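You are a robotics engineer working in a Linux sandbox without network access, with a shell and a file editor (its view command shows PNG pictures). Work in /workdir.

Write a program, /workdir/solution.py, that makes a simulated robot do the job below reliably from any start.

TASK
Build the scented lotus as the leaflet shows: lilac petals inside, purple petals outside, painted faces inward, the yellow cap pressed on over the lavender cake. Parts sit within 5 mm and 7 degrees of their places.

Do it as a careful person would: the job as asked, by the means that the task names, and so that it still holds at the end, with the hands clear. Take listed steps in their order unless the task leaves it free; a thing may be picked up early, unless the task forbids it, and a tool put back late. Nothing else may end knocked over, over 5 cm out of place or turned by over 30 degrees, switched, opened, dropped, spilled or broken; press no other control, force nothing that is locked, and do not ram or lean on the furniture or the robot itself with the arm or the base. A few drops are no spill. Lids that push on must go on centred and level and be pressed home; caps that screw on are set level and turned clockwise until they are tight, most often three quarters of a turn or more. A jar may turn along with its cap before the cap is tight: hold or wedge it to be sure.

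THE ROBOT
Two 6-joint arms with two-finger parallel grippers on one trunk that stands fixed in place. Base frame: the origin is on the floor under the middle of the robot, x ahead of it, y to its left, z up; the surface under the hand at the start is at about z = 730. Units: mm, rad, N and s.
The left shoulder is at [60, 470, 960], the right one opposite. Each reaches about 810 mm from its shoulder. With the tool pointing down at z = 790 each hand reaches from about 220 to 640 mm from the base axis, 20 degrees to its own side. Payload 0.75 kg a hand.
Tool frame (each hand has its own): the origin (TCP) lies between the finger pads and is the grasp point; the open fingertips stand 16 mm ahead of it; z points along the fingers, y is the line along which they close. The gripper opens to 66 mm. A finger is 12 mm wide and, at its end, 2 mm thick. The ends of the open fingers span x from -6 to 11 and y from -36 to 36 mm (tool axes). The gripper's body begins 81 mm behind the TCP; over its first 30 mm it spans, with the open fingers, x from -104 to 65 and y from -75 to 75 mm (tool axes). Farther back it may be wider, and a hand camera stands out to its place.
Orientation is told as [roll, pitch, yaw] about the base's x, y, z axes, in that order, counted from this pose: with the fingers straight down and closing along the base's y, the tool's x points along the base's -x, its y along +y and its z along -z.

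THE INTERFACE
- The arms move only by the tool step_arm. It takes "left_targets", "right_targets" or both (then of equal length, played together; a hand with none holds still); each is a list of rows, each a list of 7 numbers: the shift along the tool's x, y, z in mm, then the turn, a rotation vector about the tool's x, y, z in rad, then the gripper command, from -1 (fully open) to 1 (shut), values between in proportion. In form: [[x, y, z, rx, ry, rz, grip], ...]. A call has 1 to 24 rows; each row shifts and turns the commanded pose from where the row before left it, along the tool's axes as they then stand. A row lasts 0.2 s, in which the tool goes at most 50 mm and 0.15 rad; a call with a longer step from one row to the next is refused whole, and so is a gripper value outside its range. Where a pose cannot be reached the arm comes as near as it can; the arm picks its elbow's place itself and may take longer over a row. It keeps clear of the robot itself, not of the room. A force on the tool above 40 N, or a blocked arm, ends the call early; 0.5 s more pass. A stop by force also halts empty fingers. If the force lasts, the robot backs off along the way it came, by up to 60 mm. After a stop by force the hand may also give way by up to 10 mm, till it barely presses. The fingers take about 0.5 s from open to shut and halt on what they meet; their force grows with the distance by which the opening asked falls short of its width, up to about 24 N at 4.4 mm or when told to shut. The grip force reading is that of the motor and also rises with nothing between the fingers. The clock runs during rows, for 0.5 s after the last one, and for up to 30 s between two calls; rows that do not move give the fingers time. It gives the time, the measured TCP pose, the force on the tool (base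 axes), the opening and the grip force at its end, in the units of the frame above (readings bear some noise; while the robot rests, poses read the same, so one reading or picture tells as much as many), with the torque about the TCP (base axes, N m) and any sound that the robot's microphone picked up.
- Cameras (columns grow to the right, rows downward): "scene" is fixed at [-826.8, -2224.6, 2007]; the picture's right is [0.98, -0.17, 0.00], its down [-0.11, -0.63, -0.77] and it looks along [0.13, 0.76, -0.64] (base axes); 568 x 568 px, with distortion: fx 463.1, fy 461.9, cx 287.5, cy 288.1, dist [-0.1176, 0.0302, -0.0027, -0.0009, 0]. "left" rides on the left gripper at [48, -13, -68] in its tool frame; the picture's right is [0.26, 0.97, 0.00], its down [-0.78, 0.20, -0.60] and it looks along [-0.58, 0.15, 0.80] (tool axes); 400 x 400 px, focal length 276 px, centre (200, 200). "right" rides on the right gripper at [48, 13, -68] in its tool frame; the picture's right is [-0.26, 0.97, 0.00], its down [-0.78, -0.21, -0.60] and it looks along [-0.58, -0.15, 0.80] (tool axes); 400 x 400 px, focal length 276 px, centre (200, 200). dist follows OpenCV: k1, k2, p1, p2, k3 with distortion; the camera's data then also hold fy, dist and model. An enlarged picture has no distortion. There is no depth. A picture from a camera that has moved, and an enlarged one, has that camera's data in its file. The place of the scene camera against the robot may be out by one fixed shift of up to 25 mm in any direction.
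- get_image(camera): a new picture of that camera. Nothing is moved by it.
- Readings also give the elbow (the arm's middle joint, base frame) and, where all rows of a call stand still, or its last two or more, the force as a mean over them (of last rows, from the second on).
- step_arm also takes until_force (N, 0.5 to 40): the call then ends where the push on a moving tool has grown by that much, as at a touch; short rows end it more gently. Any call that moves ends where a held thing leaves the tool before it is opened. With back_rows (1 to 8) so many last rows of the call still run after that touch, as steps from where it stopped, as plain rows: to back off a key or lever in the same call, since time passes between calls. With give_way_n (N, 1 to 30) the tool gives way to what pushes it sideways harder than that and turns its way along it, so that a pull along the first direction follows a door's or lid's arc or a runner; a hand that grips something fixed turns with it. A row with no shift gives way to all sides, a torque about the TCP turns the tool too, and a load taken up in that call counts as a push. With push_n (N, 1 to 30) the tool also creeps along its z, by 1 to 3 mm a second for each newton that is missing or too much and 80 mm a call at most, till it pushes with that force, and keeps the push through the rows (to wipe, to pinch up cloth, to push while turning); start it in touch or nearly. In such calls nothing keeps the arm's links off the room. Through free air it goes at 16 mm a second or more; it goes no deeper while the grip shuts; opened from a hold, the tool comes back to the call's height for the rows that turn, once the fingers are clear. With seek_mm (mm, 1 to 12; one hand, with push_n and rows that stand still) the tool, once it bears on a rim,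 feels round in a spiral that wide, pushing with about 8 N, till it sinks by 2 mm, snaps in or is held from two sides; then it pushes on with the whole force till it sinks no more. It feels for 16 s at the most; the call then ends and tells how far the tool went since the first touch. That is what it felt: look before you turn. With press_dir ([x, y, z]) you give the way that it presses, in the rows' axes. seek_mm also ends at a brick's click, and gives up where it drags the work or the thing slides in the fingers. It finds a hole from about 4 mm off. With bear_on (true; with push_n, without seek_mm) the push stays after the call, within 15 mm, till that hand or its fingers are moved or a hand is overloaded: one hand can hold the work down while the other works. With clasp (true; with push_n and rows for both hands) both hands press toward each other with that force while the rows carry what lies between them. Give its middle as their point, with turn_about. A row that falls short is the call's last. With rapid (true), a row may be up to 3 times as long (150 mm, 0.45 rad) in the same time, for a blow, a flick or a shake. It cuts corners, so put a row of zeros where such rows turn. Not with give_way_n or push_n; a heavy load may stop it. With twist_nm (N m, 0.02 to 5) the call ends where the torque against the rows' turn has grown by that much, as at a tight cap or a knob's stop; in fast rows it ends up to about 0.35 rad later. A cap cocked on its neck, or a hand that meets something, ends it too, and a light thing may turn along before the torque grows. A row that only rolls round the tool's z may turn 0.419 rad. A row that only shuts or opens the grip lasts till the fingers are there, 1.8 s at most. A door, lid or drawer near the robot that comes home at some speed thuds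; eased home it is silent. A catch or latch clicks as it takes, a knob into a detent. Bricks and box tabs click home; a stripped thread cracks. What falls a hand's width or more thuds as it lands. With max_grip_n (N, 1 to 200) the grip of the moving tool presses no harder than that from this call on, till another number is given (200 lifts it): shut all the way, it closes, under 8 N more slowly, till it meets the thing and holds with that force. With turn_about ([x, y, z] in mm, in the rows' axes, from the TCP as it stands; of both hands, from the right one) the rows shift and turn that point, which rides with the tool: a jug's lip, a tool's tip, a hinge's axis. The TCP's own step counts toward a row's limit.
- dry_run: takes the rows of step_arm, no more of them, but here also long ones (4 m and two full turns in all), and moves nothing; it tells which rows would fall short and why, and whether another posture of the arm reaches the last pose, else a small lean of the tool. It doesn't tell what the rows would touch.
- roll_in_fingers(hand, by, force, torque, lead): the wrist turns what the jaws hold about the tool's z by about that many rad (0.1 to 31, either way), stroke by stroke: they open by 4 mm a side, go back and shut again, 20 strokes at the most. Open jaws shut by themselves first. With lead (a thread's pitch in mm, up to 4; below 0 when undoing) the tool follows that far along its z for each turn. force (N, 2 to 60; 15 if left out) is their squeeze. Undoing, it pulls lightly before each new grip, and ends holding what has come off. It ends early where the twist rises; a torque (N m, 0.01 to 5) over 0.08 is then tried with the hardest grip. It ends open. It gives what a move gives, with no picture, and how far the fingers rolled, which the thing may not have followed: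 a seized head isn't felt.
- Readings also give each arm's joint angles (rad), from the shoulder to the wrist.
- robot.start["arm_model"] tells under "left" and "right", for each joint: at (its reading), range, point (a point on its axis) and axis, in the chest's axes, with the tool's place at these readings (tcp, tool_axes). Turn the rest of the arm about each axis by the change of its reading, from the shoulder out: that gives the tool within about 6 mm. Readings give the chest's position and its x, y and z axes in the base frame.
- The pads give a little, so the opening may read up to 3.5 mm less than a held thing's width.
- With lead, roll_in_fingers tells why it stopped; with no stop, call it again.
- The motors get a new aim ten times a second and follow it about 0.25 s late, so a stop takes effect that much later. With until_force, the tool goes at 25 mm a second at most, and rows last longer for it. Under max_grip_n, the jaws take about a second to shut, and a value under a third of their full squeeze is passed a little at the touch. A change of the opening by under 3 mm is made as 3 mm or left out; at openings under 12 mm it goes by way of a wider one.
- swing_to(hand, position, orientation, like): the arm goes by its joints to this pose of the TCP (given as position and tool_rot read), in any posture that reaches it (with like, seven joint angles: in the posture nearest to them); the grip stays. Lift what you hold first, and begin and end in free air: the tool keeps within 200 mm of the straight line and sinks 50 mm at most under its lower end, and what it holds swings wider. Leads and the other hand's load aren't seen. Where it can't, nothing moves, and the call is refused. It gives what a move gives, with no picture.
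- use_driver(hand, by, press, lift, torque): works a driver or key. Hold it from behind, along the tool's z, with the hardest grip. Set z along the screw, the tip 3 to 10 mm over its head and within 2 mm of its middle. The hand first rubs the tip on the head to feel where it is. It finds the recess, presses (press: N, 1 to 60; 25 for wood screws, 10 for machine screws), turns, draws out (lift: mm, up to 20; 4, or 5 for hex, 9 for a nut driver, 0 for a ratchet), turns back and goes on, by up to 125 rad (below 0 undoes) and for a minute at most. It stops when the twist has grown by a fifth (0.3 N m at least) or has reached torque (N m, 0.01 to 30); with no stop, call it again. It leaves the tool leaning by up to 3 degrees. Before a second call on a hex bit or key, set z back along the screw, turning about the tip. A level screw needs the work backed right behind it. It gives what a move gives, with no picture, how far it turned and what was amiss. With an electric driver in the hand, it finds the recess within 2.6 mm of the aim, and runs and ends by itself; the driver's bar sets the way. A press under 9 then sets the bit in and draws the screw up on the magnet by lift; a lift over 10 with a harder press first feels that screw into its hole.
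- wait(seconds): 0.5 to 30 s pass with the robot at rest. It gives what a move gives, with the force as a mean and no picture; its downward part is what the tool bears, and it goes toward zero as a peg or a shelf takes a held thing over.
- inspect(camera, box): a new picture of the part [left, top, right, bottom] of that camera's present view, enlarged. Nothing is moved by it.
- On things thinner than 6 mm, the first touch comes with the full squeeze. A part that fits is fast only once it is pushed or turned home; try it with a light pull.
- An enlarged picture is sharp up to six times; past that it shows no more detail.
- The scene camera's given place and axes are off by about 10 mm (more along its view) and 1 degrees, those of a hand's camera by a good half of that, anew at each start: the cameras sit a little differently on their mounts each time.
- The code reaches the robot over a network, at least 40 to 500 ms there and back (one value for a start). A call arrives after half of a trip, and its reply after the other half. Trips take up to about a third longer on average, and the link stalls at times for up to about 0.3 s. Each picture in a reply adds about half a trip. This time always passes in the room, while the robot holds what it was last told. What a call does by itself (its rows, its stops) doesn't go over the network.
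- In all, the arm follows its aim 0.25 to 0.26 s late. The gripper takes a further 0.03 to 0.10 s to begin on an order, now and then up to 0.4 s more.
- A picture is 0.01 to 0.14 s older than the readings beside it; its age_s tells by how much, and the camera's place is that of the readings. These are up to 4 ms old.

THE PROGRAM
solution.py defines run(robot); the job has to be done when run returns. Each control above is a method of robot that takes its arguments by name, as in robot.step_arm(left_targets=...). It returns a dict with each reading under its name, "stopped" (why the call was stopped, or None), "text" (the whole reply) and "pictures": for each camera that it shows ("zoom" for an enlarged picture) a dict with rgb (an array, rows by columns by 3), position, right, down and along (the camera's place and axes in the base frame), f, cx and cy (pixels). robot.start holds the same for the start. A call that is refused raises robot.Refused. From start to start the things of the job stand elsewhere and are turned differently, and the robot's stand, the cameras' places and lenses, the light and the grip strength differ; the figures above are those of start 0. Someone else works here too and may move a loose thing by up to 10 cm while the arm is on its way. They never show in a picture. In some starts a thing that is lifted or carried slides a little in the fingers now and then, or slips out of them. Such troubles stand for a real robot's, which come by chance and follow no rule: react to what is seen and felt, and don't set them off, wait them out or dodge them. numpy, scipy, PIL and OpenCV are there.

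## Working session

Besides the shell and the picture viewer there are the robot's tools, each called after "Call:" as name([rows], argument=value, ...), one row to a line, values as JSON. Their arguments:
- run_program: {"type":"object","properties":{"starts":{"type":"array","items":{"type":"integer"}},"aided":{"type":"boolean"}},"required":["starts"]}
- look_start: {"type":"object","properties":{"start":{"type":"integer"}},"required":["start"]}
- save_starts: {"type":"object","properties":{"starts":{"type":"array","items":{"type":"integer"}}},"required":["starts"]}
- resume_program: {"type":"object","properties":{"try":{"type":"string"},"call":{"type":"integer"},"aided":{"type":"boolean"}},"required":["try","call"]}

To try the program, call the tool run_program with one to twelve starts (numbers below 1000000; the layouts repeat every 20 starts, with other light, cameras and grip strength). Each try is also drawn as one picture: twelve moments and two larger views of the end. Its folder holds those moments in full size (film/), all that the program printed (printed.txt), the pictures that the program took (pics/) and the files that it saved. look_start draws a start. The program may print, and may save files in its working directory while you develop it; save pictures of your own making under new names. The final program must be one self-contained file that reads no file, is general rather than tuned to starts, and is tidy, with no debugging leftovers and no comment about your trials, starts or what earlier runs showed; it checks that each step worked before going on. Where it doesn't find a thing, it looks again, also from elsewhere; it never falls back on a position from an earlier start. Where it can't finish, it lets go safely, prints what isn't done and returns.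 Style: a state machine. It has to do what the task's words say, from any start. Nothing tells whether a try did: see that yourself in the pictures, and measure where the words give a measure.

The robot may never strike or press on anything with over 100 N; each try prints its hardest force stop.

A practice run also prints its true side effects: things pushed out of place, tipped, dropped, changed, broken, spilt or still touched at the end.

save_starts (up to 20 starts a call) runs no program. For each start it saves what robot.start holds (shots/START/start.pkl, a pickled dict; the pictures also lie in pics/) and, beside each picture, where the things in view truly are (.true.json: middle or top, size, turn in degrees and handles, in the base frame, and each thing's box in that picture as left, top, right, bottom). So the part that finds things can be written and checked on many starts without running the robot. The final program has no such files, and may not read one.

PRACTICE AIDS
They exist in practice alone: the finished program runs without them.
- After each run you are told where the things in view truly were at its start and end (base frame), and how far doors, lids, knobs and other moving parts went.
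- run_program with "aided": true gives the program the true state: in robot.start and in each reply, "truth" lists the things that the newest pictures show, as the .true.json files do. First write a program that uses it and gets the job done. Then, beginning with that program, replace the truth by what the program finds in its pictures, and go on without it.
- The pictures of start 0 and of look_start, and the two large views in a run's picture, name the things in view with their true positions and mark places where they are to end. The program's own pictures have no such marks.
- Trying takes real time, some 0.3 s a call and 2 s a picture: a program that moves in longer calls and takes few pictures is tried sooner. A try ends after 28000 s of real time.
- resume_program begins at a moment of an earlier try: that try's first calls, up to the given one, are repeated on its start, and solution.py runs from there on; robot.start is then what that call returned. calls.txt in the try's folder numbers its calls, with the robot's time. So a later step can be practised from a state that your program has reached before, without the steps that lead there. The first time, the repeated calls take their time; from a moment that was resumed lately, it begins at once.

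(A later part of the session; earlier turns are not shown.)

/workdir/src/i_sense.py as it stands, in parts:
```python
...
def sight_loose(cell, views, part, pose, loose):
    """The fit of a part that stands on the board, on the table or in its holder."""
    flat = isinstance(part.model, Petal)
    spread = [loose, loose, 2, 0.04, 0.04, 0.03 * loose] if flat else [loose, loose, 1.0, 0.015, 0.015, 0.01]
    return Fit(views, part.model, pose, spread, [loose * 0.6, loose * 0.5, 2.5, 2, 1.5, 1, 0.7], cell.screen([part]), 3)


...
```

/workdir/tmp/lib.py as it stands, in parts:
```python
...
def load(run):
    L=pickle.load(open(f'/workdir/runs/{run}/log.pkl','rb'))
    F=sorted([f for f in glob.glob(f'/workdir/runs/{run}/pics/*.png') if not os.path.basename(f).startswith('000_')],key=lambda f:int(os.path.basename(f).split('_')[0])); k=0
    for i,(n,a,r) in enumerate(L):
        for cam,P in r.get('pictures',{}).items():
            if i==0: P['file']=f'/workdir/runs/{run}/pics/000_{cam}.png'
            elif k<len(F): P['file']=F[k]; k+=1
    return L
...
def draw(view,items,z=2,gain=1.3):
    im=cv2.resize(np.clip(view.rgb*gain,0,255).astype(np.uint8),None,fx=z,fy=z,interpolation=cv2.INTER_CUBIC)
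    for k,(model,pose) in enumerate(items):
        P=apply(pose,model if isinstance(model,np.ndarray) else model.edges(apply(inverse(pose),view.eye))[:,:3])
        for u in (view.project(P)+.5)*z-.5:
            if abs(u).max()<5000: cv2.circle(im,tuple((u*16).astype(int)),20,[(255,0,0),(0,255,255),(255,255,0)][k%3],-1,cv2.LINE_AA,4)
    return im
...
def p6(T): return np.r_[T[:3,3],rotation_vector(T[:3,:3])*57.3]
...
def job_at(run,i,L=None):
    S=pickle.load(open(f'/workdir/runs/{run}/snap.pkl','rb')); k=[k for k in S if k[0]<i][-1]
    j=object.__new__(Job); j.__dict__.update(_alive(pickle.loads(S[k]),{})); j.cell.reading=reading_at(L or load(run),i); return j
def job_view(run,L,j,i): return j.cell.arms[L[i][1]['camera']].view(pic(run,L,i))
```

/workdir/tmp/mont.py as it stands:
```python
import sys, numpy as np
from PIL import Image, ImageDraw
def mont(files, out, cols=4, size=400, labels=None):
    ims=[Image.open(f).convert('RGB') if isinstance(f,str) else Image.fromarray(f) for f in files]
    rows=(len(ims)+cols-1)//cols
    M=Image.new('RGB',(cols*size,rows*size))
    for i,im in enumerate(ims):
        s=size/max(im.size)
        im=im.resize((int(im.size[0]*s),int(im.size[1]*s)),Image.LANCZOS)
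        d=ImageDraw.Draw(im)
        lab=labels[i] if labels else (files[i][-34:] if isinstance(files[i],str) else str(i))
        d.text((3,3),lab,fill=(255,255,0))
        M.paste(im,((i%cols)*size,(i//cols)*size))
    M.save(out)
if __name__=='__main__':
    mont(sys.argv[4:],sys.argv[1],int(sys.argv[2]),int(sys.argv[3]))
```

```bash
cd /workdir && cat src/i_sense.py src/j_job.py src/x_dbg.py
```

```text
# ------------------------------------------------------------------ seeing

def spread_about(pivot, pose, axes, sizes):
    """Covariance of a pose that may shift along, and turn about, the given axes through a pivot."""
    carry = np.block([[axes, -skew(pose[:3, 3] - pivot) @ axes], [np.zeros((3, 3)), axes]])
    return carry @ np.diag(np.square(sizes)) @ carry.T


def level_pose(pose, level):
    return shift(pose[0, 3], pose[1, 3], level) @ turn(Z, heading(pose[:, 0]))


def base_spread(view, pose, loose):
    return about_eye(view, pose, 2.5, 0.008) + np.diag([loose ** 2, loose ** 2, 0, 0, 0, (loose / 80) ** 2])


def same_way(pose, before):
    """Of the five poses in which the base looks the same, the one turned least from the one before."""
    return pose @ turn(Z, rad(72) * round(wrap(heading(before[:, 0]) - heading(pose[:, 0])) / rad(72)))


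def sight_base(arm, views, held=(), loose=5):
    """The base's pose as this camera sees it; the cell's record of it is brought up to date."""
    cell, hidden = arm.cell, arm.cell.screen(extra=held)
    fit = Fit(views[:1], BASE, cell.base, base_spread(views[0], cell.base, loose), [loose, 0.7 * loose, 4, 3, 2, 1.5, 1], hidden, 1.5)
    fit = Fit(views, BASE, fit.pose, base_spread(views[0], fit.pose, 2), [1, 0.7, 0.5, 0.35], hidden, 1.5)
    log("base", arm.hand, fit.match, fit.count, gap(cell.base, fit.pose) * [1, 1, 1, 57, 57, 57])
    if fit.match < 0.5:
        raise Lost("the base is not where it was")
    cell.base = level_pose(fit.pose, cell.rig.level)
    return fit.pose


def sight_held(arm, views, model, held):
    """The pose of the held part in the tool frame, or None if it does not show."""
    tool, flat = arm.pose, isinstance(model, Petal)
    sizes = [3, 0.6, 0.5, 0.04, 0.05, 0.02] if flat else [2, 0.4, 2.5, 0.02, 0.05, 0.02]
    best = None
    for slip, twist in ((0, 0), (6, 0), (0, 0.15), (0, -0.15), (14, 0), (6, 0.3), (6, -0.3)):
        guess = tool @ shift(0, 0, slip) @ about(PAD, twist * Y) @ held
        spread = spread_about(apply(tool, PAD), guess, tool[:3, :3], sizes)
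        fit = Fit(views[:1], model, guess, spread, [3, 2, 1.5, 1, 0.7], contrast=4)
        fit = Fit(views, model, fit.pose, spread, [1, 0.7, 0.5, 0.3, 0.3], contrast=4)
        log("held", slip, twist, fit.match, fit.count, gap(held, inverse(tool) @ fit.pose) * [1, 1, 1, 57, 57, 57])
        best = fit if best is None or fit.match > best.match else best
        if best.match > 0.55:
            break
    return inverse(tool) @ best.pose if best.match > 0.4 else None


def sight_loose(cell, views, part, pose, loose):
    """The fit of a part that stands on the board, on the table or in its holder."""
    flat = isinstance(part.model, Petal)
    spread = [loose, loose, 2, 0.04, 0.04, 0.03 * loose] if flat else [loose, loose, 1.0, 0.015, 0.015, 0.01]
    return Fit(views, part.model, pose, spread, [loose * 0.6, loose * 0.5, 2.5, 2, 1.5, 1, 0.7], cell.screen([part]), 3)


def showing(views, model, pose):
    return [view for view in views if view.shows(apply(pose, model.points)).mean() > 0.6]


def find_round(cell, views, model, grid):
    """The pose of the best match for a round part, or None."""
    for spot, score in round_candidates(views, model, grid):
        fit = Fit(showing(views, model, shift(*spot)), model, shift(*spot), [8, 8, 6, 0.015, 0.015, 0.01], [5, 4, 3, 2, 1.5, 1], contrast=3)
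        log("round", model.name, score, fit.match, fit.pose[:3, 3])
        if score > 0.3 and fit.match > 0.42 and np.linalg.norm((fit.pose - cell.base)[:2, 3]) > BASE.RADIUS:
            return upright(fit.pose)
    return None


def find_petals(cell, views, grid):
    """Models and poses of the petals that stand in holders, the surest first."""
    found = []
    for model, pose, score in petal_candidates(views, grid):
        seen = showing(views, model, pose)
        fit = Fit(seen, model, pose, [8, 8, 2, 0.06, 0.06, 0.3], [5, 4, 3, 2, 1.5, 1], contrast=3)
        if fit.match > 0.48 and np.linalg.norm((fit.pose - cell.base)[:2, 3]) > BASE.RADIUS + 20:
            painted = sum(mask_share([view], [colour_mask(view, model)], apply(fit.pose, model.points)[None])[0] *
                          unit(fit.pose[:3, 3] - view.eye) for view in seen)
            found.append((score + 2 * fit.match, model, fit.pose @ turn(Z, np.pi * (painted @ fit.pose[:3, 0] < 0))))
    found.sort(key=lambda f: -f[0])
    chosen = []
    for _, model, pose in found:
        if all(np.linalg.norm((pose - other)[:2, 3]) > 30 for _, other in chosen):
            chosen.append((model, pose))
    return chosen


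# ----------------------------------------------------------- state machine

ORDER = [CUP, CAKE, CAP] + [LILAC] * 5 + [PURPLE] * 5
HOLDER = np.array([[x, y, 16] for x in (-8, 8) for y in (-16, 0, 16)])
KEEP_OUT = np.array([[205, y, z] for y in range(-260, 261, 20) for z in range(0, 261, 20)])


class Job:
    """Each state is a method that does one thing, checks it and returns the next state."""

    def __init__(self, robot):
        self.cell = Cell(robot)
        self.home = None
        self.turned, self.axle = 0.0, 55.0
        self.part = self.seat = self.grasp = self.held = self.seen = self.spot = None
        self.setbacks = 0

    def run(self):
        state = self.calibrate
        while state:
            log("STATE", state.__name__)
            self.setbacks += 1
            if self.setbacks > 300:
                return
            try:
                state = state()
            except Setback as setback:
                print("Setback:", setback)
                return

    @property
    def arm(self):
        return self.grasp.arm

    @property
    def handling(self):
        return HANDLING[self.part.model]

    def rest(self, arm):
        q = arm.joints_for(shift(270, -SIDE[arm.hand] * 330, 1090) @ DOWN)
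        if np.abs(q - arm.q).max() > 0.05:
            arm.go(q)

    # ----- getting to know the scene

    def calibrate(self):
        cell, start = self.cell, self.cell.reading
        for arm in cell.arms.values():
            arm.anchor()
            calibrate_mount(arm, start["pictures"][arm.hand])
        centre, _ = spot_base([arm.view(start["pictures"][hand]) for hand, arm in cell.arms.items()], cell.rig.level)
        self.shots = []
        for arm in cell.arms.values():
            towards = heading(SHOULDER[arm.hand] - centre)
            for aside, elevation, distance in ((0, 68, 300), (45, 55, 340), (-40, 60, 320)):
                sides = [(towards + rad(aside * f), rad(elevation - e), distance + 4 * e) for f in (1, 0.7, 0.4) for e in (0, 8, 14)]
                if arm.face(centre + 25 * Z, sides):
                    self.shoot(arm)
                    calibrate_on_base(arm, arm.view(self.shots[-1][3]))
                    centre = cell.rig.base()[:3, 3]
            self.rest(arm)
        cell.base = self.home = cell.rig.base()
        for arm in cell.arms.values():
            arm.tone = board_tone([view for view, shot in zip(self.views(), self.shots) if shot[0] is arm], cell.base)
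        cell.fixtures.append(cell.base[:3, 3] + KEEP_OUT)
        return self.survey

    def shoot(self, arm):
        self.shots.append((arm, arm.q, arm.opening, self.cell.robot.get_image(camera=arm.hand)["pictures"][arm.hand]))

    def views(self):
        return [arm.view(picture, q, opening) for arm, q, opening, picture in self.shots]

    def survey(self):
        cell, centre = self.cell, self.cell.base[:3, 3]
        for arm in cell.arms.values():
            side = -SIDE[arm.hand]
            for x, y, azimuth, elevation, distance in ((-70, 270, 185, 70, 420), (-40, 300, 145, 55, 420), (10, 280, 225, 52, 400)):
                sides = [(side * rad(azimuth), rad(elevation - e), distance - d) for e in (0, 6, 12) for d in (0, 40, 80)]
                if arm.face(centre + [x, side * y, 35], sides):
                    self.shoot(arm)
            self.rest(arm)
        views, grid = self.views(), floor_grid(centre, (320, 620))
        cell.parts = [Part(model, find_round(cell, views, model, grid)) for model in SEATS]
        petals = find_petals(cell, views, grid)
        for model in (LILAC, PURPLE):
            for _, pose in [petal for petal in petals if petal[0] is model][:5]:
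                cell.parts.append(Part(model, pose))
                cell.fixtures.append(apply(upright(pose), HOLDER))
        log("parts", *[(p.model.name[:3], p.place[:3, 3].round(), round(heading(p.place[:, 0]) * 57)) for p in cell.parts])
        cell.unseen = 0.0
        return self.choose

    # ----- what comes next

    def socket_plan(self, model):
        """The socket that takes the next petal of this kind, and the turn of the base that brings it to hand."""
        cell = self.cell
        done = sum(part.model is model for part in cell.built())
        middle = np.mean([part.place[:3, 3] for part in cell.parts if part.model is model and part.seat is None], 0)
        shoulder = min(SHOULDER.values(), key=lambda s: np.linalg.norm(s - middle))
        handy = max(range(model is PURPLE, 10, 2), key=lambda k: (self.home @ BASE.sockets[k])[:2, 0] @ unit((shoulder - self.home[:3, 3])[:2]) /
                    BASE.sockets[k][2, 2])
        steps = done if model is LILAC else 4 - done
        return (handy + 2 * steps) % 10, -rad(72) * steps

    def empty_outer_sockets(self):
        seats = [part.seat for part in self.cell.built()]
        return [k for k in range(1, 10, 2) if not any(np.allclose(seat, petal_seat(k)) for seat in seats)]

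    def choose(self):
        cell = self.cell
        done = len(cell.built())
        if done == len(ORDER):
            return self.finish
        model = ORDER[done]
        loose = [part for part in cell.parts if part.model is model and part.seat is None]
        self.part = min(loose, key=lambda part: np.linalg.norm(part.place[:2, 3]))
        if model in SEATS:
            self.seat = SEATS[model]
            return self.plan
        socket, turn_wanted = self.socket_plan(model)
        self.seat = petal_seat(socket)
        self.turn_left = turn_wanted - self.base_turn()
        return self.turn_base if abs(self.turn_left) > rad(12) else self.plan

    def base_turn(self):
        """How far the base stands turned from its first pose, whole turns included."""
        self.turned += wrap(heading(self.cell.base[:, 0]) - heading(self.home[:, 0]) - self.turned)
        return self.turned

    def plan(self):
        cell, part = self.cell, self.part
        planner = round_grasps if part.model in SEATS else petal_grasps
        self.spot, grasps = None, planner(cell, part, cell.base @ self.seat)
        if not grasps and part.model in SEATS:
            for self.spot in free_spots(cell):
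                place, part.place = part.place, self.spot
                onward = planner(cell, part, cell.base @ self.seat)
                part.place = place
                grasps = onward and planner(cell, part, self.spot)
                if grasps:
                    break
        if not grasps:
            raise Setback(f"no arm can get at the {part.model.name}")
        self.grasp = grasps[0]
        log("grasp", self.arm.hand, self.grasp.grip[:3, 2], self.grasp.take * 57.3, self.grasp.put * 57.3, self.grasp.cost)
        self.rest(self.arm.other)
        return self.approach

    # ----- turning the base

    def turn_base(self):
        cell = self.cell
        strokes = base_strokes(cell, self.empty_outer_sockets(), self.home[:3, 3], self.turn_left, self.axle)
        if not strokes:
            raise Setback("no arm can turn the base")
        stroke, arm = strokes[0], strokes[0].arm
        log("stroke", arm.hand, stroke.grip[:3, 2], stroke.grip[:3, 0], stroke.cost)
        self.rest(arm.other)
        arm.anchor()
        arm.set_opening(SOCKET_OPENING)
        arm.go(arm.joints_for(cell.base @ stroke.grip @ shift(0, 0, -40)))
        planned = cell.base
        seen = sight_base(arm, [arm.look()])
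        arm.slide(seen @ stroke.grip, 8)
        arm.settle(seen @ stroke.grip, PAD, (1.5, 2.5, 2.5))
        arm.shut(200)
        width = arm.opening
        if abs(width - 2 * BASE.HALF_SOCKET[1]) > 3:
            raise Setback("the socket is not between the fingers")
        grip, correction = inverse(seen) @ arm.pose, seen @ inverse(planned)
        for leg in stroke.legs:
            arm.follow([arm.joints_near(correction @ pose @ grip, apply(pose @ grip, PAD)) for pose in leg])
            cell.base = level_pose(arm.pose @ inverse(grip), cell.rig.level)
            log("leg", arm.opening, gap(correction @ leg[-1] @ grip, arm.pose) * [1, 1, 1, 57, 57, 57], cell.reading[arm.hand + "_wrist_force"], cell.reading[arm.hand + "_torque"])
            if abs(arm.opening - width) > 1.8:
                self.axle = min(self.axle + 10, 75)
                break
        arm.set_opening(SOCKET_OPENING)
        arm.slide(arm.pose @ shift(0, 0, -40))
        sight_base(arm, [arm.look()], loose=10)
        log("base now", gap(self.home, cell.base) * [1, 1, 1, 57.3, 57.3, 57.3])
        return self.choose

    # ----- taking a part

    def take_pose(self):
        return upright(self.part.place) @ turn(Z, self.grasp.take) @ self.grasp.grip

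    def approach(self):
        arm, part = self.arm, self.part
        arm.anchor()
        arm.set_opening(self.handling.opening)
        above = self.take_pose() @ shift(0, 0, -45 if part.model in SEATS else -95)
        arm.go(arm.joints_near(above, apply(above, PAD)))
        fit = sight_loose(self.cell, [arm.look()], part, part.place, 5)
        log("loose", fit.match, fit.count, gap(part.place, fit.pose) * [1, 1, 1, 57, 57, 57])
        if fit.match < 0.45:
            raise Lost(f"the {part.model.name} is not where it was")
        part.place = fit.pose
        return self.take

    def take(self):
        arm, part, handling = self.arm, self.part, self.handling
        foot = apply(inverse(self.grasp.grip), 10 * Z)
        goal = self.take_pose()
        goal = self.cell.rig.tool(arm.hand, arm.joints_near(goal, apply(goal, foot)))
        arm.slide(goal, 10, PAD)
        arm.settle(goal, PAD, (1.5, 1.5, 1.0) if part.model in SEATS else (2, 2, 2))
        arm.shut(handling.squeeze)
        log("grip", arm.opening, self.cell.reading[arm.hand + "_grasp_force"])
        if not self.holding():
            raise Setback(f"the {part.model.name} is not between the fingers")
        self.held = inverse(self.grasp.grip) if part.model not in SEATS else inverse(arm.pose) @ part.place @ turn(Z, self.grasp.take)
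        self.held[1, 3] = 0
        arm.load, part.place = apply(self.held, part.model.points), None
        arm.slide(lifted(arm.pose, 32), 5, foot)
        return self.set_down if self.spot is not None else self.carry

    def holding(self):
        width = self.handling.width
        return max(width - 5, 1.2) < self.arm.opening < width + 4

    # ----- putting it in

    def tool_over(self, seat, height):
        """The tool pose at which the held part stands so high over a seat."""
        target = seat @ shift(0, 0, height)
        if self.part.model in SEATS:
            planned = target @ turn(Z, self.grasp.put) @ self.grasp.grip @ self.held
            target = frame(rotation(swing(planned[:3, 2], target[:3, 2])) @ planned[:3, :3], target[:3, 3])
        return target @ inverse(self.held)

    def offset(self):
        """The held part's pose against its seat."""
        return inverse(self.seen @ self.seat) @ self.arm.pose @ self.held

    def carry(self):
        self.seen = self.cell.base
        self.arm.go(self.arm.joints_for(self.hover()))
        return self.align

    def measure(self):
        arm, model = self.arm, self.part.model
        if not self.holding():
            raise Lost(f"the {model.name} has slipped out")
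        foot = apply(arm.pose @ self.held, np.array([[x, y, z] for x in (-20, 20) for y in (-20, 20) for z in (-12, 28)]))
        views = [arm.look(), arm.zoom(foot)]
        held = sight_held(arm, views, model, self.held)
        if held is None:
            raise Lost(f"the {model.name} does not show in the hand")
        self.held, arm.load = held, apply(held, model.points)
        self.seen = sight_base(arm, views, [(model, arm.pose @ held)])

    def hover(self):
        return self.tool_over(self.seen @ self.seat, self.handling.travel + 16)

    def align(self):
        self.measure()
        move = gap(self.arm.pose @ self.held, self.hover() @ self.held)
        log("offset", self.offset()[:3, 3], move[3:] * 57)
        if np.linalg.norm(move[:3]) > 8 or np.linalg.norm(move[3:]) > rad(4):
            self.arm.slide(self.hover(), 5)
            return self.align
        return self.enter

    def lower(self, *heights, force=0.0):
        """Takes the held part through these heights over its seat; tells the height that it has reached."""
        arm, seat = self.arm, self.seen @ self.seat
        stops = [arm.pose, *(self.tool_over(seat, height) for height in heights)]
        lines = [arm.line(a, b, 5.5) for a, b in zip(stops, stops[1:])]
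        if None in lines:
            raise Setback(f"the {arm.hand} arm cannot reach the place of the {self.part.model.name}")
        arm.follow(sum(lines, []), force=-force * seat[:3, 2], point=self.held[:3, 3])
        log("lower", heights[-1], force, self.offset()[:3, 3], seat[:3, :3].T @ self.cell.reading[arm.hand + "_wrist_force"], arm.opening, self.cell.reading.get("heard"))
        return self.offset()[2, 3]

    def enter(self):
        travel = self.handling.travel
        if self.lower(travel + 8, max(travel - 7, 0)) > travel - 2.5:
            return self.back_off
        return self.press

    def back_off(self):
        self.arm.slide(lifted(self.arm.pose, 6), 6)
        self.arm.slide(self.hover(), 6)
        return self.align

    def press(self):
        handling, cap = self.handling, self.part.model is CAP
        for force in range(0, handling.push + 1, 4):
            height = self.lower(-2 if handling.push else -0.5, force=force)
            if cap and "snap" in self.cell.reading.get("heard", ""):
                break
            if height > handling.travel * 0.6 and force:
                return self.back_off
        self.arm.relax()
        return self.release

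    def release(self):
        arm, part, seat = self.arm, self.part, self.seen @ self.seat
        arm.set_opening(self.handling.width + (6 if part.model in SEATS else 10))
        arm.load, part.seat = None, self.seat
        arm.slide(shift(*seat[:3, 2] * (40 if part.model in SEATS else 90)) @ arm.pose, 10, PAD)
        return self.check

    def check(self):
        arm, part, cell = self.arm, self.part, self.cell
        arm.set_opening(66)
        views = [arm.look(), arm.zoom(apply(cell.base @ part.seat, np.array([[x, y, z] for x in (-35, 35) for y in (-35, 35) for z in (0, 50)])))]
        seen = sight_base(arm, views)
        fit = Fit(views, part.model, seen @ part.seat, [1, 1, 5, 0.05, 0.05, 0.03], [3, 2, 1.5, 1, 0.7, 0.5], cell.screen([part], [(BASE, seen)]), 3)
        log("placed", fit.match, fit.count, gap(np.eye(4), inverse(seen @ part.seat) @ fit.pose) * [1, 1, 1, 57, 57, 57])
        return self.choose

    def set_down(self):
        arm, part = self.arm, self.part
        arm.go(arm.joints_for(self.tool_over(self.spot, 25)))
        arm.slide(self.tool_over(self.spot, -1), 4)
        arm.relax()
        arm.set_opening(self.handling.opening)
        arm.load, part.place = None, self.spot
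        arm.slide(lifted(arm.pose, 45))
        return self.plan

    def finish(self):
        for arm in self.cell.arms.values():
            self.rest(arm)


def run(robot):
    Job(robot).run()
import pickle as _pk, time as _tm
class Recorder:
    def __init__(s,r): s.r=r; s.start=r.start; s.Refused=r.Refused; s.log=[('start',{},s.strip(r.start))]
    def strip(s,x):
        x=dict(x)
        if 'pictures' in x: x['pictures']={k:{a:b for a,b in v.items() if a!='rgb'} for k,v in x['pictures'].items()}
        return x
    def __getattr__(s,n):
        def f(**k):
            try: x=getattr(s.r,n)(**k)
            except s.Refused as e: s.log.append((n,k,{'refused':str(e)})); raise
            s.log.append((n,k,s.strip(x))); return x
        return f
np.set_printoptions(precision=1,suppress=True,linewidth=200)
LINES=[]; SNAP={}; G={}
def _f(x):
    if isinstance(x,(float,np.floating)): return f'{x:.2f}'
    if isinstance(x,tuple): return '('+' '.join(map(_f,x))+')'
    return str(x)
def log(*a):
    rec,job=G['rec'],G['job']; n=len(rec.log)-1
    if a[0]=='STATE':
        keep={k:v for k,v in job.__dict__.items() if k!='shots'}; r=job.cell.robot; rd=job.cell.reading; job.cell.robot=None; job.cell.reading=rec.strip(rd)
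        SNAP[n,a[1]]=_pk.dumps(_plain(keep)); job.cell.robot=r; job.cell.reading=rd
        a=('==',a[1],job.part.model.name if job.part else '',f"t={job.cell.reading['time']:.0f}")
    LINES.append(f'{n} '+' '.join(map(_f,a)))
_MODELS={m.name:m for m in (CUP,CAKE,CAP,LILAC,PURPLE)}
def _plain(x,memo=None):
    memo={} if memo is None else memo
    if isinstance(x,(Petal,Round)): return ('@model',x.name)
    if isinstance(x,dict): return {k:_plain(v,memo) for k,v in x.items()}
    if isinstance(x,(list,tuple)): return type(x)(_plain(v,memo) for v in x)
    if type(x).__name__ in ('Cell','Arm','Rig','Part','Grasp','Stroke'):
        if id(x) in memo: return ('@ref',memo[id(x)])
        k=memo[id(x)]=len(memo); return ('@obj',type(x).__name__,k,_plain(x.__dict__,memo))
    return x
def _alive(x,memo):
    if isinstance(x,tuple) and x and isinstance(x[0],str):
        if x[0]=='@model': return _MODELS[x[1]]
        if x[0]=='@ref': return memo[x[1]]
        if x[0]=='@obj':
            o=memo[x[2]]=object.__new__(globals()[x[1]]); o.__dict__.update(_alive(x[3],memo)); return o
    if isinstance(x,dict): return {k:_alive(v,memo) for k,v in x.items()}
    if isinstance(x,(list,tuple)): return type(x)(_alive(v,memo) for v in x)
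    return x
PULL=False; RESUME=None
MOVES=[]
_follow=Arm.follow
def _logged(a,path,*x,**k):
    q0,c0,s0=a.q,a.command,a.strain; _follow(a,path,*x,**k)
    MOVES.append(dict(n=len(G['rec'].log)-1,hand=a.hand,q0=q0,c0=c0,s0=s0,path=np.array(path),c1=a.command,q1=a.q,s1=a.strain,state=list(SNAP)[-1][1],trim=a.trim.copy(),load=a.load is not None))
Arm.follow=_logged
def run(robot):
    rec=Recorder(robot); job=Job(rec); G.update(rec=rec,job=job)
    try:
        if RESUME:
            import base64,zlib
            job.__dict__.update(_alive(_pk.loads(zlib.decompress(base64.b64decode(RESUME[1]))),{})); job.cell.robot=rec; job.shots=[]
            job.calibrate=getattr(job,RESUME[0])
        job.run()
    except Exception:
        import traceback; traceback.print_exc(); LINES.append(traceback.format_exc())
    finally:
        _pk.dump(rec.log,open('log.pkl','wb')); _pk.dump(MOVES,open('moves.pkl','wb')); _pk.dump(SNAP,open('snap.pkl','wb')); open('trace.txt','w').write('\n'.join(LINES)+'\n')
        print('last:',LINES[-1][-200:],'built',len(job.cell.built()))
```

```bash
cd /workdir && cat tmp/lib.py; cat tmp/plan1.py; ls runs/018_start0 runs/018_start0/film | head -60
```

```text
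import pickle,sys,glob,json,os
sys.path.insert(0,'/workdir/tmp')
from mont import mont
for n in sorted(glob.glob('/workdir/src/[a-w]_*.py')): exec(compile(open(n).read(),n,'exec'))
np.set_printoptions(precision=2,suppress=True,linewidth=200)
def load(run):
    L=pickle.load(open(f'/workdir/runs/{run}/log.pkl','rb'))
    F=sorted([f for f in glob.glob(f'/workdir/runs/{run}/pics/*.png') if not os.path.basename(f).startswith('000_')],key=lambda f:int(os.path.basename(f).split('_')[0])); k=0
    for i,(n,a,r) in enumerate(L):
        for cam,P in r.get('pictures',{}).items():
            if i==0: P['file']=f'/workdir/runs/{run}/pics/000_{cam}.png'
            elif k<len(F): P['file']=F[k]; k+=1
    return L
def pic(run,L,i,cam=None):
    P=L[i][2]['pictures']; cam=cam or list(P)[0]; P=dict(P[cam])
    P['rgb']=cv2.imread(P['file'])[...,::-1].copy(); return P
def draw(view,items,z=2,gain=1.3):
    im=cv2.resize(np.clip(view.rgb*gain,0,255).astype(np.uint8),None,fx=z,fy=z,interpolation=cv2.INTER_CUBIC)
    for k,(model,pose) in enumerate(items):
        P=apply(pose,model if isinstance(model,np.ndarray) else model.edges(apply(inverse(pose),view.eye))[:,:3])
        for u in (view.project(P)+.5)*z-.5:
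            if abs(u).max()<5000: cv2.circle(im,tuple((u*16).astype(int)),20,[(255,0,0),(0,255,255),(255,255,0)][k%3],-1,cv2.LINE_AA,4)
    return im
class FakeRobot:
    class Refused(Exception): pass
    def __init__(s,start): s.start=start
def truths(s):
    out={}
    for f in glob.glob(f'/workdir/shots/{s}/pics/*.true.json'):
        d=json.load(open(f)); d=d if isinstance(d,list) else d.get('things',d)
        for x in d: out[(x['name'],tuple(x.get('centre',x.get('top',()))))]=x
    return list(out.values())
def reading_at(L,i):
    while 'left_position' not in L[i][2]: i-=1
    return L[i][2]
def cell_at(L,rig,i):
    c=Cell(FakeRobot(reading_at(L,i))); c.rig.__dict__.update(rig); return c
def idx(L,num):
    return [i for i,(n,a,r) in enumerate(L) if i and any(int(os.path.basename(P['file']).split('_')[0])==num for P in r.get('pictures',{}).values())][0]
def view_at(run,L,rig,i):
    c=cell_at(L,rig,i); a=c.arms[L[i][1]['camera']]; return a,a.view(pic(run,L,i))
def p6(T): return np.r_[T[:3,3],rotation_vector(T[:3,:3])*57.3]
def texts(run,a,b):
    L=load(run); base={'stopped','text','time','pictures','chest position','chest axes','taken','truth'}
    for i in range(a,min(b,len(L))):
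        r=L[i][2]; x={k:v for k,v in r.items() if k not in base and not k.startswith(('left','right')) and 'times;' not in k}
        extra=[l for l in r.get('text','').split('\n') if not l.startswith(('left','right','time','chest','taken')) and 'nlarged' not in l]
        if x or r.get('stopped') or extra: print(i,L[i][0],r.get('stopped'),x,extra)
def show(run,nums,out='tmp/m.png',cols=4,size=400):
    F=[f for n in nums for f in sorted(glob.glob(f'/workdir/runs/{run}/pics/{n:03d}_*.png'))]
    mont(F,out,cols,size,[os.path.basename(f) for f in F])
def show(run,nums,out='tmp/m.png',cols=4,size=400):
    L=load(run); F=[(n,P['file']) for n in nums for P in L[n][2].get('pictures',{}).values()]
    mont([f for _,f in F],out,cols,size,[str(n) for n,_ in F])
exec(open('/workdir/src/x_dbg.py').read().split('PULL=False')[0].replace('def log(','def _log(').replace('precision=1','precision=2'))
def log(*a):
    if VERB: print(*map(_f,a))
VERB=False
def job_at(run,i,L=None):
    S=pickle.load(open(f'/workdir/runs/{run}/snap.pkl','rb')); k=[k for k in S if k[0]<i][-1]
    j=object.__new__(Job); j.__dict__.update(_alive(pickle.loads(S[k]),{})); j.cell.reading=reading_at(L or load(run),i); return j
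def job_view(run,L,j,i): return j.cell.arms[L[i][1]['camera']].view(pic(run,L,i))
exec(open('/workdir/tmp/lib.py').read())
import time
LAY={0:((455,189),(514,219),(329,-321)),1:((314,340),(349,220),(465,-132)),2:((506,282),(584,333),(472,-75)),3:((288,85),(363,182),(575,-206)),4:((394,392),(509,197),(460,-181)),5:((596,365),(446,266),(382,-109)),6:((518,260),(654,215),(562,186)),7:((329,434),(593,223),(550,-208)),8:((361,367),(593,341),(295,4)),9:((399,386),(495,474),(450,-136)),10:((351,226),(317,29),(563,-154)),11:((347,142),(419,289),(582,-189)),12:((485,452),(498,228),(449,-197)),13:((522,252),(304,-32),(403,-139)),14:((525,261),(730,375),(589,-140)),15:((581,316),(504,431),(477,-169)),16:((353,-134),(539,278),(362,-347)),17:((455,505),(588,440),(313,-8)),18:((362,400),(556,298),(371,-134)),19:((517,263),(400,200),(563,-192))}
OFF={2:(50,50),11:(50,50),5:(0,50),7:(0,50),6:(100,0),14:(100,0),9:(50,0),17:(50,100)}
def mk(s):
    c=Cell(FakeRobot(pickle.load(open('shots/0/start.pkl','rb')))); c.unseen=0
    o=np.array([*OFF.get(s,(0,0)),0]); c.base=shift(*(o+[465,30,739]))
    c.parts=[Part(m,shift(*p,739)) for m,p in zip((CUP,CAKE,CAP),LAY[s])]
    c.parts+=[Part(LILAC,shift(*(o+[307+60*i,255+37*i,743]))) for i in range(5)]+[Part(PURPLE,shift(*(o+[306+60*i,-195-37*i,743]))) for i in range(5)]
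    c.fixtures=[apply(p.place,np.array([[x,y,16] for x in(-8,8) for y in(-16,0,16)])) for p in c.parts[3:]]
    c.fixtures.append(c.base[:3,3]+np.array([[205,y,z] for y in range(-260,261,20) for z in range(0,261,20)]))
    return c
if __name__=='__main__':
  for s in range(20):
    c=mk(s); out=[]; t0=time.time()
    for p in c.parts[:3]:
        g=round_grasps(c,p,c.base@SEATS[p.model])
        if g:
            g=g[0]; q=g.arm.joints_for(p.place@turn(Z,g.take)@g.grip)
            out.append(f'{g.arm.hand[0]} lean {np.degrees(np.arcsin(-g.grip[0,2])):3.0f} take {np.degrees(g.take):3.0f} put {np.degrees(g.put):3.0f} cost {g.cost:.1f} room {g.arm.room([p],HANDLING[p.model].opening,True)(q):2.0f}')
        else: out.append('NONE '+str([len(round_grasps(c,p,x)) for x in free_spots(c)[:2]]))
        p.seat=SEATS[p.model]
    print(s,*out,round(time.time()-t0,1),sep=' | ')
runs/018_start0:
calls.txt
film
film.png
log.pkl
moves.pkl
pics
printed.txt
snap.pkl
solution.py
trace.txt

runs/018_start0/film:
00_0s.png
01_38s.png
02_64s.png
03_104s.png
04_131s.png
05_191s.png
06_243s.png
07_338s.png
08_421s.png
09_587s.png
10_689s.png
11_802s.png
```

```bash
cd /workdir && for s in 0 5 6; do echo "--- $s"; cat runs/018_start$s/printed.txt | tail -5; grep "loose\|grip \|grasp\|parts" runs/018_start$s/trace.txt; tail -8 runs/018_start$s/trace.txt; done
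```

```text
--- 0
Setback: the purple petal is not between the fingers
last: 410 grip 0.00 19.50 built 11
38 parts (sce [459. 187. 739.] 0) (lav [519. 216. 738.] 0) (yel [ 329. -321.  738.] 0) (lil [555. 402. 741.] 2) (lil [436. 329. 741.] 1) (lil [371. 292. 742.] -2) (lil [495. 364. 741.] 0) (lil [310. 257. 744.] 1) (pur [ 425. -269.  743.] -2) (pur [ 546. -347.  743.] -1) (pur [ 368. -233.  742.] 0) (pur [ 485. -307.  744.] -1) (pur [ 303. -195.  744.] -12)
38 grasp left [ 0.2  0.  -1. ] 340.03 290.02 0.63
42 loose 0.83 263 [-0.1  0.1 -1.9  0.3  0.5 -0. ]
47 grip 41.00 13.80
60 grasp left [ 0.2  0.  -1. ] 330.02 320.02 0.11
64 loose 0.77 153 [-0.8 -0.9  0.3  0.1  0.2  0. ]
67 grip 30.20 2.20
79 grasp right [ 0.3  0.  -0.9] 120.01 60.00 1.59
85 loose 0.81 116 [ 1.1  0.1  0.1  0.5  0.2 -0. ]
88 grip 45.70 18.70
103 grasp left [ 0.   0.1 -1. ] 0.00 0.00 0.36
108 loose 0.81 84 [ 1.4 -3.5 -0.1  0.1  0.4 -1.1]
110 grip 3.20 23.90
142 grasp left [ 0.   0.1 -1. ] 0.00 0.00 0.72
147 loose 0.84 92 [-0.4  0.1 -0.1 -0.7  1.2 -0.5]
149 grip 2.90 24.10
179 grasp left [ 0.   0.1 -1. ] 0.00 0.00 0.84
184 loose 0.74 92 [-0.2  0.5  0.1 -0.9  1.6  3.9]
186 grip 3.60 24.20
219 grasp left [ 0.   0.1 -1. ] 0.00 0.00 0.67
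224 loose 0.65 151 [ 3.4 -4.4  0.2 -0.  -0.3 -2.4]
226 grip 4.00 24.20
256 grasp left [ 0.   0.1 -1. ] 0.00 0.00 0.39
261 loose 0.63 155 [-1.7 -0.7  0.   1.6  0.5 -5.6]
263 grip 3.20 24.20
278 grasp right [ 0.  -0.1 -1. ] 0.00 0.00 1.29
284 loose 0.76 189 [ 3.9  0.2 -1.1 -1.  -3.  10.9]
287 grip 2.90 23.90
317 grasp right [ 0.  -0.2 -1. ] 0.00 0.00 2.05
322 loose 0.78 188 [-1.6 -2.1 -0.7  0.  -1.7 -0.8]
326 grip 2.90 23.90
359 grasp right [ 0.  -0.2 -1. ] 0.00 0.00 1.85
364 loose 0.60 106 [ -0.   -3.2  -0.    0.9   1.2 -10.2]
366 grip 4.30 23.60
399 grasp right [ 0.  -0.2 -1. ] 0.00 0.00 2.16
404 loose 0.51 181 [-1.1  1.7 -0.5 -0.8  2.2 -2.2]
410 grip 0.00 19.50
399 base now [  1.2  -5.4   0.    0.    0.  -71.9]
399 == choose purple petal t=781
399 == plan purple petal t=781
399 grasp right [ 0.  -0.2 -1. ] 0.00 0.00 2.16
399 == approach purple petal t=781
404 loose 0.51 181 [-1.1  1.7 -0.5 -0.8  2.2 -2.2]
404 == take purple petal t=791
410 grip 0.00 19.50
--- 5
Setback: the right arm cannot reach along its line
last: 420 base right 0.72 332 [ 2.6  4.2  0.5  0.4 -0.1  0.1] built 12
42 parts (sce [598. 357. 742.] 0) (lav [446. 261. 742.] 0) (yel [ 378. -113.  740.] 0) (lil [426. 373. 746.] -1) (lil [366. 338. 745.] -2) (lil [550. 445. 746.] 1) (lil [306. 303. 744.] -1) (lil [489. 412. 746.] -3) (pur [ 365. -186.  742.] 0) (pur [ 540. -302.  748.] 1) (pur [ 423. -222.  743.] 2) (pur [ 482. -261.  744.] 0) (pur [ 304. -148.  745.] -1)
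42 grasp left [ 0.5  0.  -0.9] 40.00 0.00 1.38
46 loose 0.79 249 [-0.2 -0.6 -1.3  0.3 -0.5  0. ]
48 grip 40.80 12.50
61 grasp left [ 0.  0. -1.] 330.02 320.02 0.01
65 loose 0.77 151 [ 0.3 -0.6 -0.   0.   0.2 -0. ]
69 grip 29.70 5.90
81 grasp right [ 0.5  0.  -0.9] 190.01 60.00 2.10
87 loose 0.79 117 [-0.2 -0.3 -0.2 -0.2  0.5  0. ]
89 grip 45.60 19.60
104 grasp left [ 0.   0.1 -1. ] 0.00 0.00 0.53
109 loose 0.80 104 [ 0.3  1.6 -0.1  1.1  0.6  1.1]
111 grip 2.70 33.10
140 grasp left [ 0.   0.1 -1. ] 0.00 0.00 0.66
145 loose 0.79 92 [ 1.5  1.5  0.  -0.3  0.7 -0.3]
148 grip 2.70 32.80
177 grasp left [ 0.   0.1 -1. ] 0.00 0.00 0.74
182 loose 0.79 104 [-2.3  1.5  0.   2.6  3.2 -1.7]
184 grip 3.00 32.30
214 grasp left [ 0.   0.1 -1. ] 0.00 0.00 0.89
219 loose 0.63 133 [-0.4 -1.5 -0.4  0.   2.9 -1.3]
221 grip 3.00 32.90
250 grasp left [ 0.   0.1 -1. ] 0.00 0.00 0.40
255 loose 0.63 160 [-1.8  0.6 -0.2 -1.5  2.8 -3.2]
257 grip 2.70 33.40
272 grasp right [ 0.  -0.2 -1. ] 0.00 0.00 2.47
278 loose 0.78 196 [-0.1 -2.2 -0.6 -0.1 -2.3  0. ]
280 grip 3.00 33.50
314 grasp right [ 0.  -0.2 -1. ] 0.00 0.00 2.46
319 loose 0.79 196 [-1.  -1.7  0.6  0.4 -2.4 -1.2]
321 grip 2.70 32.70
352 grasp right [ 0.  -0.2 -1. ] 0.00 0.00 2.15
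357 loose 0.79 197 [-0.5 -2.8 -0.2 -0.6 -2.7 -2.6]
359 grip 3.00 33.10
392 grasp right [ 0.  -0.2 -1. ] 0.00 0.00 2.87
397 loose 0.78 195 [ 0.3 -0.8 -0.5 -0.4 -3.3 -1.6]
399 grip 2.70 32.90
410 == release purple petal t=974
412 == check purple petal t=979
415 base right 0.73 475 [-0.3  0.6 -2.3 -0.1  0.3  0.1]
415 placed 0.85 78 [ 1.2 -0.2 -2.   3.2  2.4  1.4]
415 == choose purple petal t=981
415 == turn_base purple petal t=981
415 stroke right [ 0.1  0.4 -0.9] [-0.3 -0.9 -0.4] 3.94
420 base right 0.72 332 [ 2.6  4.2  0.5  0.4 -0.1  0.1]
--- 6
Setback: the right arm was stopped: stopped in row 8 (right hand): the force on the tool passed its limit at 48 N (the readings are from after the stop); the commanded pose is now the measured one
last: 296 == take purple petal t=542 built 8
43 parts (sce [511. 258. 744.] 0) (lav [648. 214. 741.] 0) (yel [556. 185. 742.] 0) (lil [642. 402. 746.] 3) (lil [460. 291. 745.] -2) (lil [522. 326. 747.] -2) (lil [400. 253. 745.] -1) (lil [579. 365. 746.] 0) (pur [ 519. -268.  744.] -1) (pur [ 461. -231.  744.] 1) (pur [ 640. -343.  745.] 0) (pur [ 579. -307.  746.] 2) (pur [ 393. -205.  746.] -8)
43 grasp left [ 0.5  0.  -0.9] 110.01 290.02 2.25
47 loose 0.83 250 [ 1.4 -0.2 -2.3  0.4  0.1  0. ]
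52 grip 36.10 12.60
69 grasp left [ 0.5  0.  -0.9] 310.02 320.02 0.83
73 loose 0.76 147 [0.5 1.1 0.8 0.3 0.3 0. ]
79 grip 29.70 5.70
91 grasp left [ 0.5  0.  -0.9] 260.02 300.02 1.78
95 loose 0.81 119 [ 1.7 -0.8 -0.4 -0.4 -0.1 -0. ]
97 grip 45.40 19.10
115 grasp left [ 0.   0.1 -1. ] 0.00 0.00 0.62
120 loose 0.81 86 [-1.7  1.3  0.1  0.6  1.5  1.2]
123 grip 2.80 33.00
152 grasp left [ 0.   0.1 -1. ] 0.00 0.00 0.88
157 loose 0.81 86 [ 1.   0.7 -0.3 -1.6  1.2 -0.3]
159 grip 2.80 32.90
189 grasp left [ 0.   0.1 -1. ] 0.00 0.00 0.87
194 loose 0.82 92 [-0.9  2.2 -0.  -0.4  2.6 -0.1]
196 grip 2.80 32.90
225 grasp left [ 0.   0.1 -1. ] 0.00 0.00 0.65
230 loose 0.83 81 [-0.5  1.7  0.1  1.1  2.8 -0.2]
232 grip 2.80 32.80
261 grasp left [ 0.   0.1 -1. ] 0.00 0.00 0.92
266 loose 0.58 146 [-6.8 -0.1 -0.2 -0.6  3.4  7.7]
270 grip 3.90 32.90
290 grasp right [ 0.  -0.1 -1. ] 0.00 0.00 1.02
296 loose 0.58 179 [ 3.9  5.1  1.2  1.5 -4.6  1.7]
290 base left 0.70 729 [-0.9 -0.6 -0.   0.1  0.1  0. ]
290 placed 0.88 78 [-0.1  0.1 -0.2 -1.4  2.9 -0.5]
290 == choose lilac petal t=528
290 == plan purple petal t=528
290 grasp right [ 0.  -0.1 -1. ] 0.00 0.00 1.02
292 == approach purple petal t=535
296 loose 0.58 179 [ 3.9  5.1  1.2  1.5 -4.6  1.7]
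296 == take purple petal t=542
```

View /workdir/runs/018_start0/film.png

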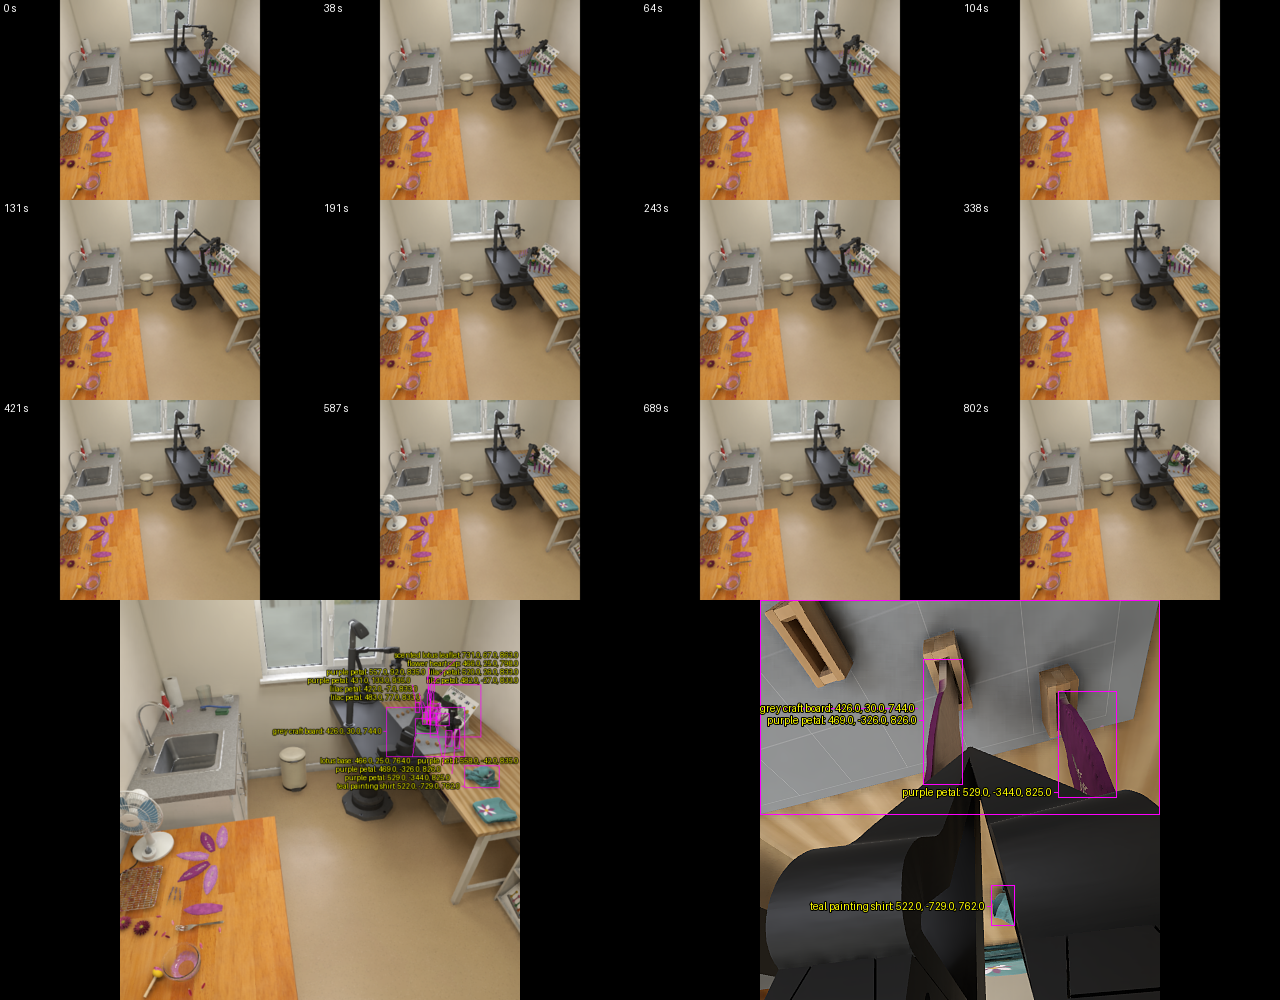

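```bash
cd /workdir && cat > tmp/t.py <<'E'
exec(open('tmp/lib.py').read())
VERB=True
ims=[]
for run,ns in (('018_start0',[108,224,261,284,364,404]),('018_start6',[266,296])):
    L=load(run)
    for n in ns:
        j=job_at(run,n,L); v=job_view(run,L,j,n)
        fit=sight_loose(j.cell,[v],j.part,j.part.place,5)
        print(run,n,fit.match,p6(j.part.place),p6(fit.pose))
        im=draw(v,[(j.part.model,j.part.place),(j.part.model,fit.pose)],z=2)[:600,100:700]
        ims.append(cv2.resize(im,(450,450)))
cv2.imwrite('tmp/m.png',np.vstack([np.hstack(ims[:4]),np.hstack(ims[4:])])[...,::-1])
E
python3 tmp/t.py
```

```text
018_start0 108 0.8097391043312838 [309.56 257.5  744.35   1.32   2.33   0.7 ] [310.97 254.02 744.23   1.44   2.75  -0.44]
018_start0 224 0.647728890891124 [494.77 364.43 740.75   0.07   1.22   0.5 ] [498.16 360.07 740.9    0.07   0.96  -1.97]
018_start0 261 0.6339409015047379 [555.29 401.79 741.18   0.62   1.36   1.84] [553.64 401.04 741.2    2.34   1.81  -3.72]
018_start0 284 0.7649226017757992 [ 302.96 -195.48  744.23    0.7    -2.94  -12.2 ] [ 306.83 -195.31  743.12    0.26   -5.92   -1.24]
018_start0 364 0.5976433006302259 [ 425.18 -268.87  743.08    0.66   -1.97   -2.18] [ 425.18 -272.09  743.06    1.35   -0.84  -12.42]
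018_start0 404 0.5147555987685661 [ 485.47 -307.09  743.54    0.41   -2.7    -0.8 ] [ 484.35 -305.43  743.08   -0.5    -0.55   -2.95]
018_start6 266 0.5770891161187742 [641.84 401.66 746.38   0.66   1.12   2.73] [635.01 401.61 746.19   0.09   4.62  10.46]
018_start6 296 0.5778532735829512 [ 393.36 -205.17  745.86   -4.02   -0.46   -8.06] [ 397.23 -200.1   747.11   -2.21   -5.01   -6.47]
```

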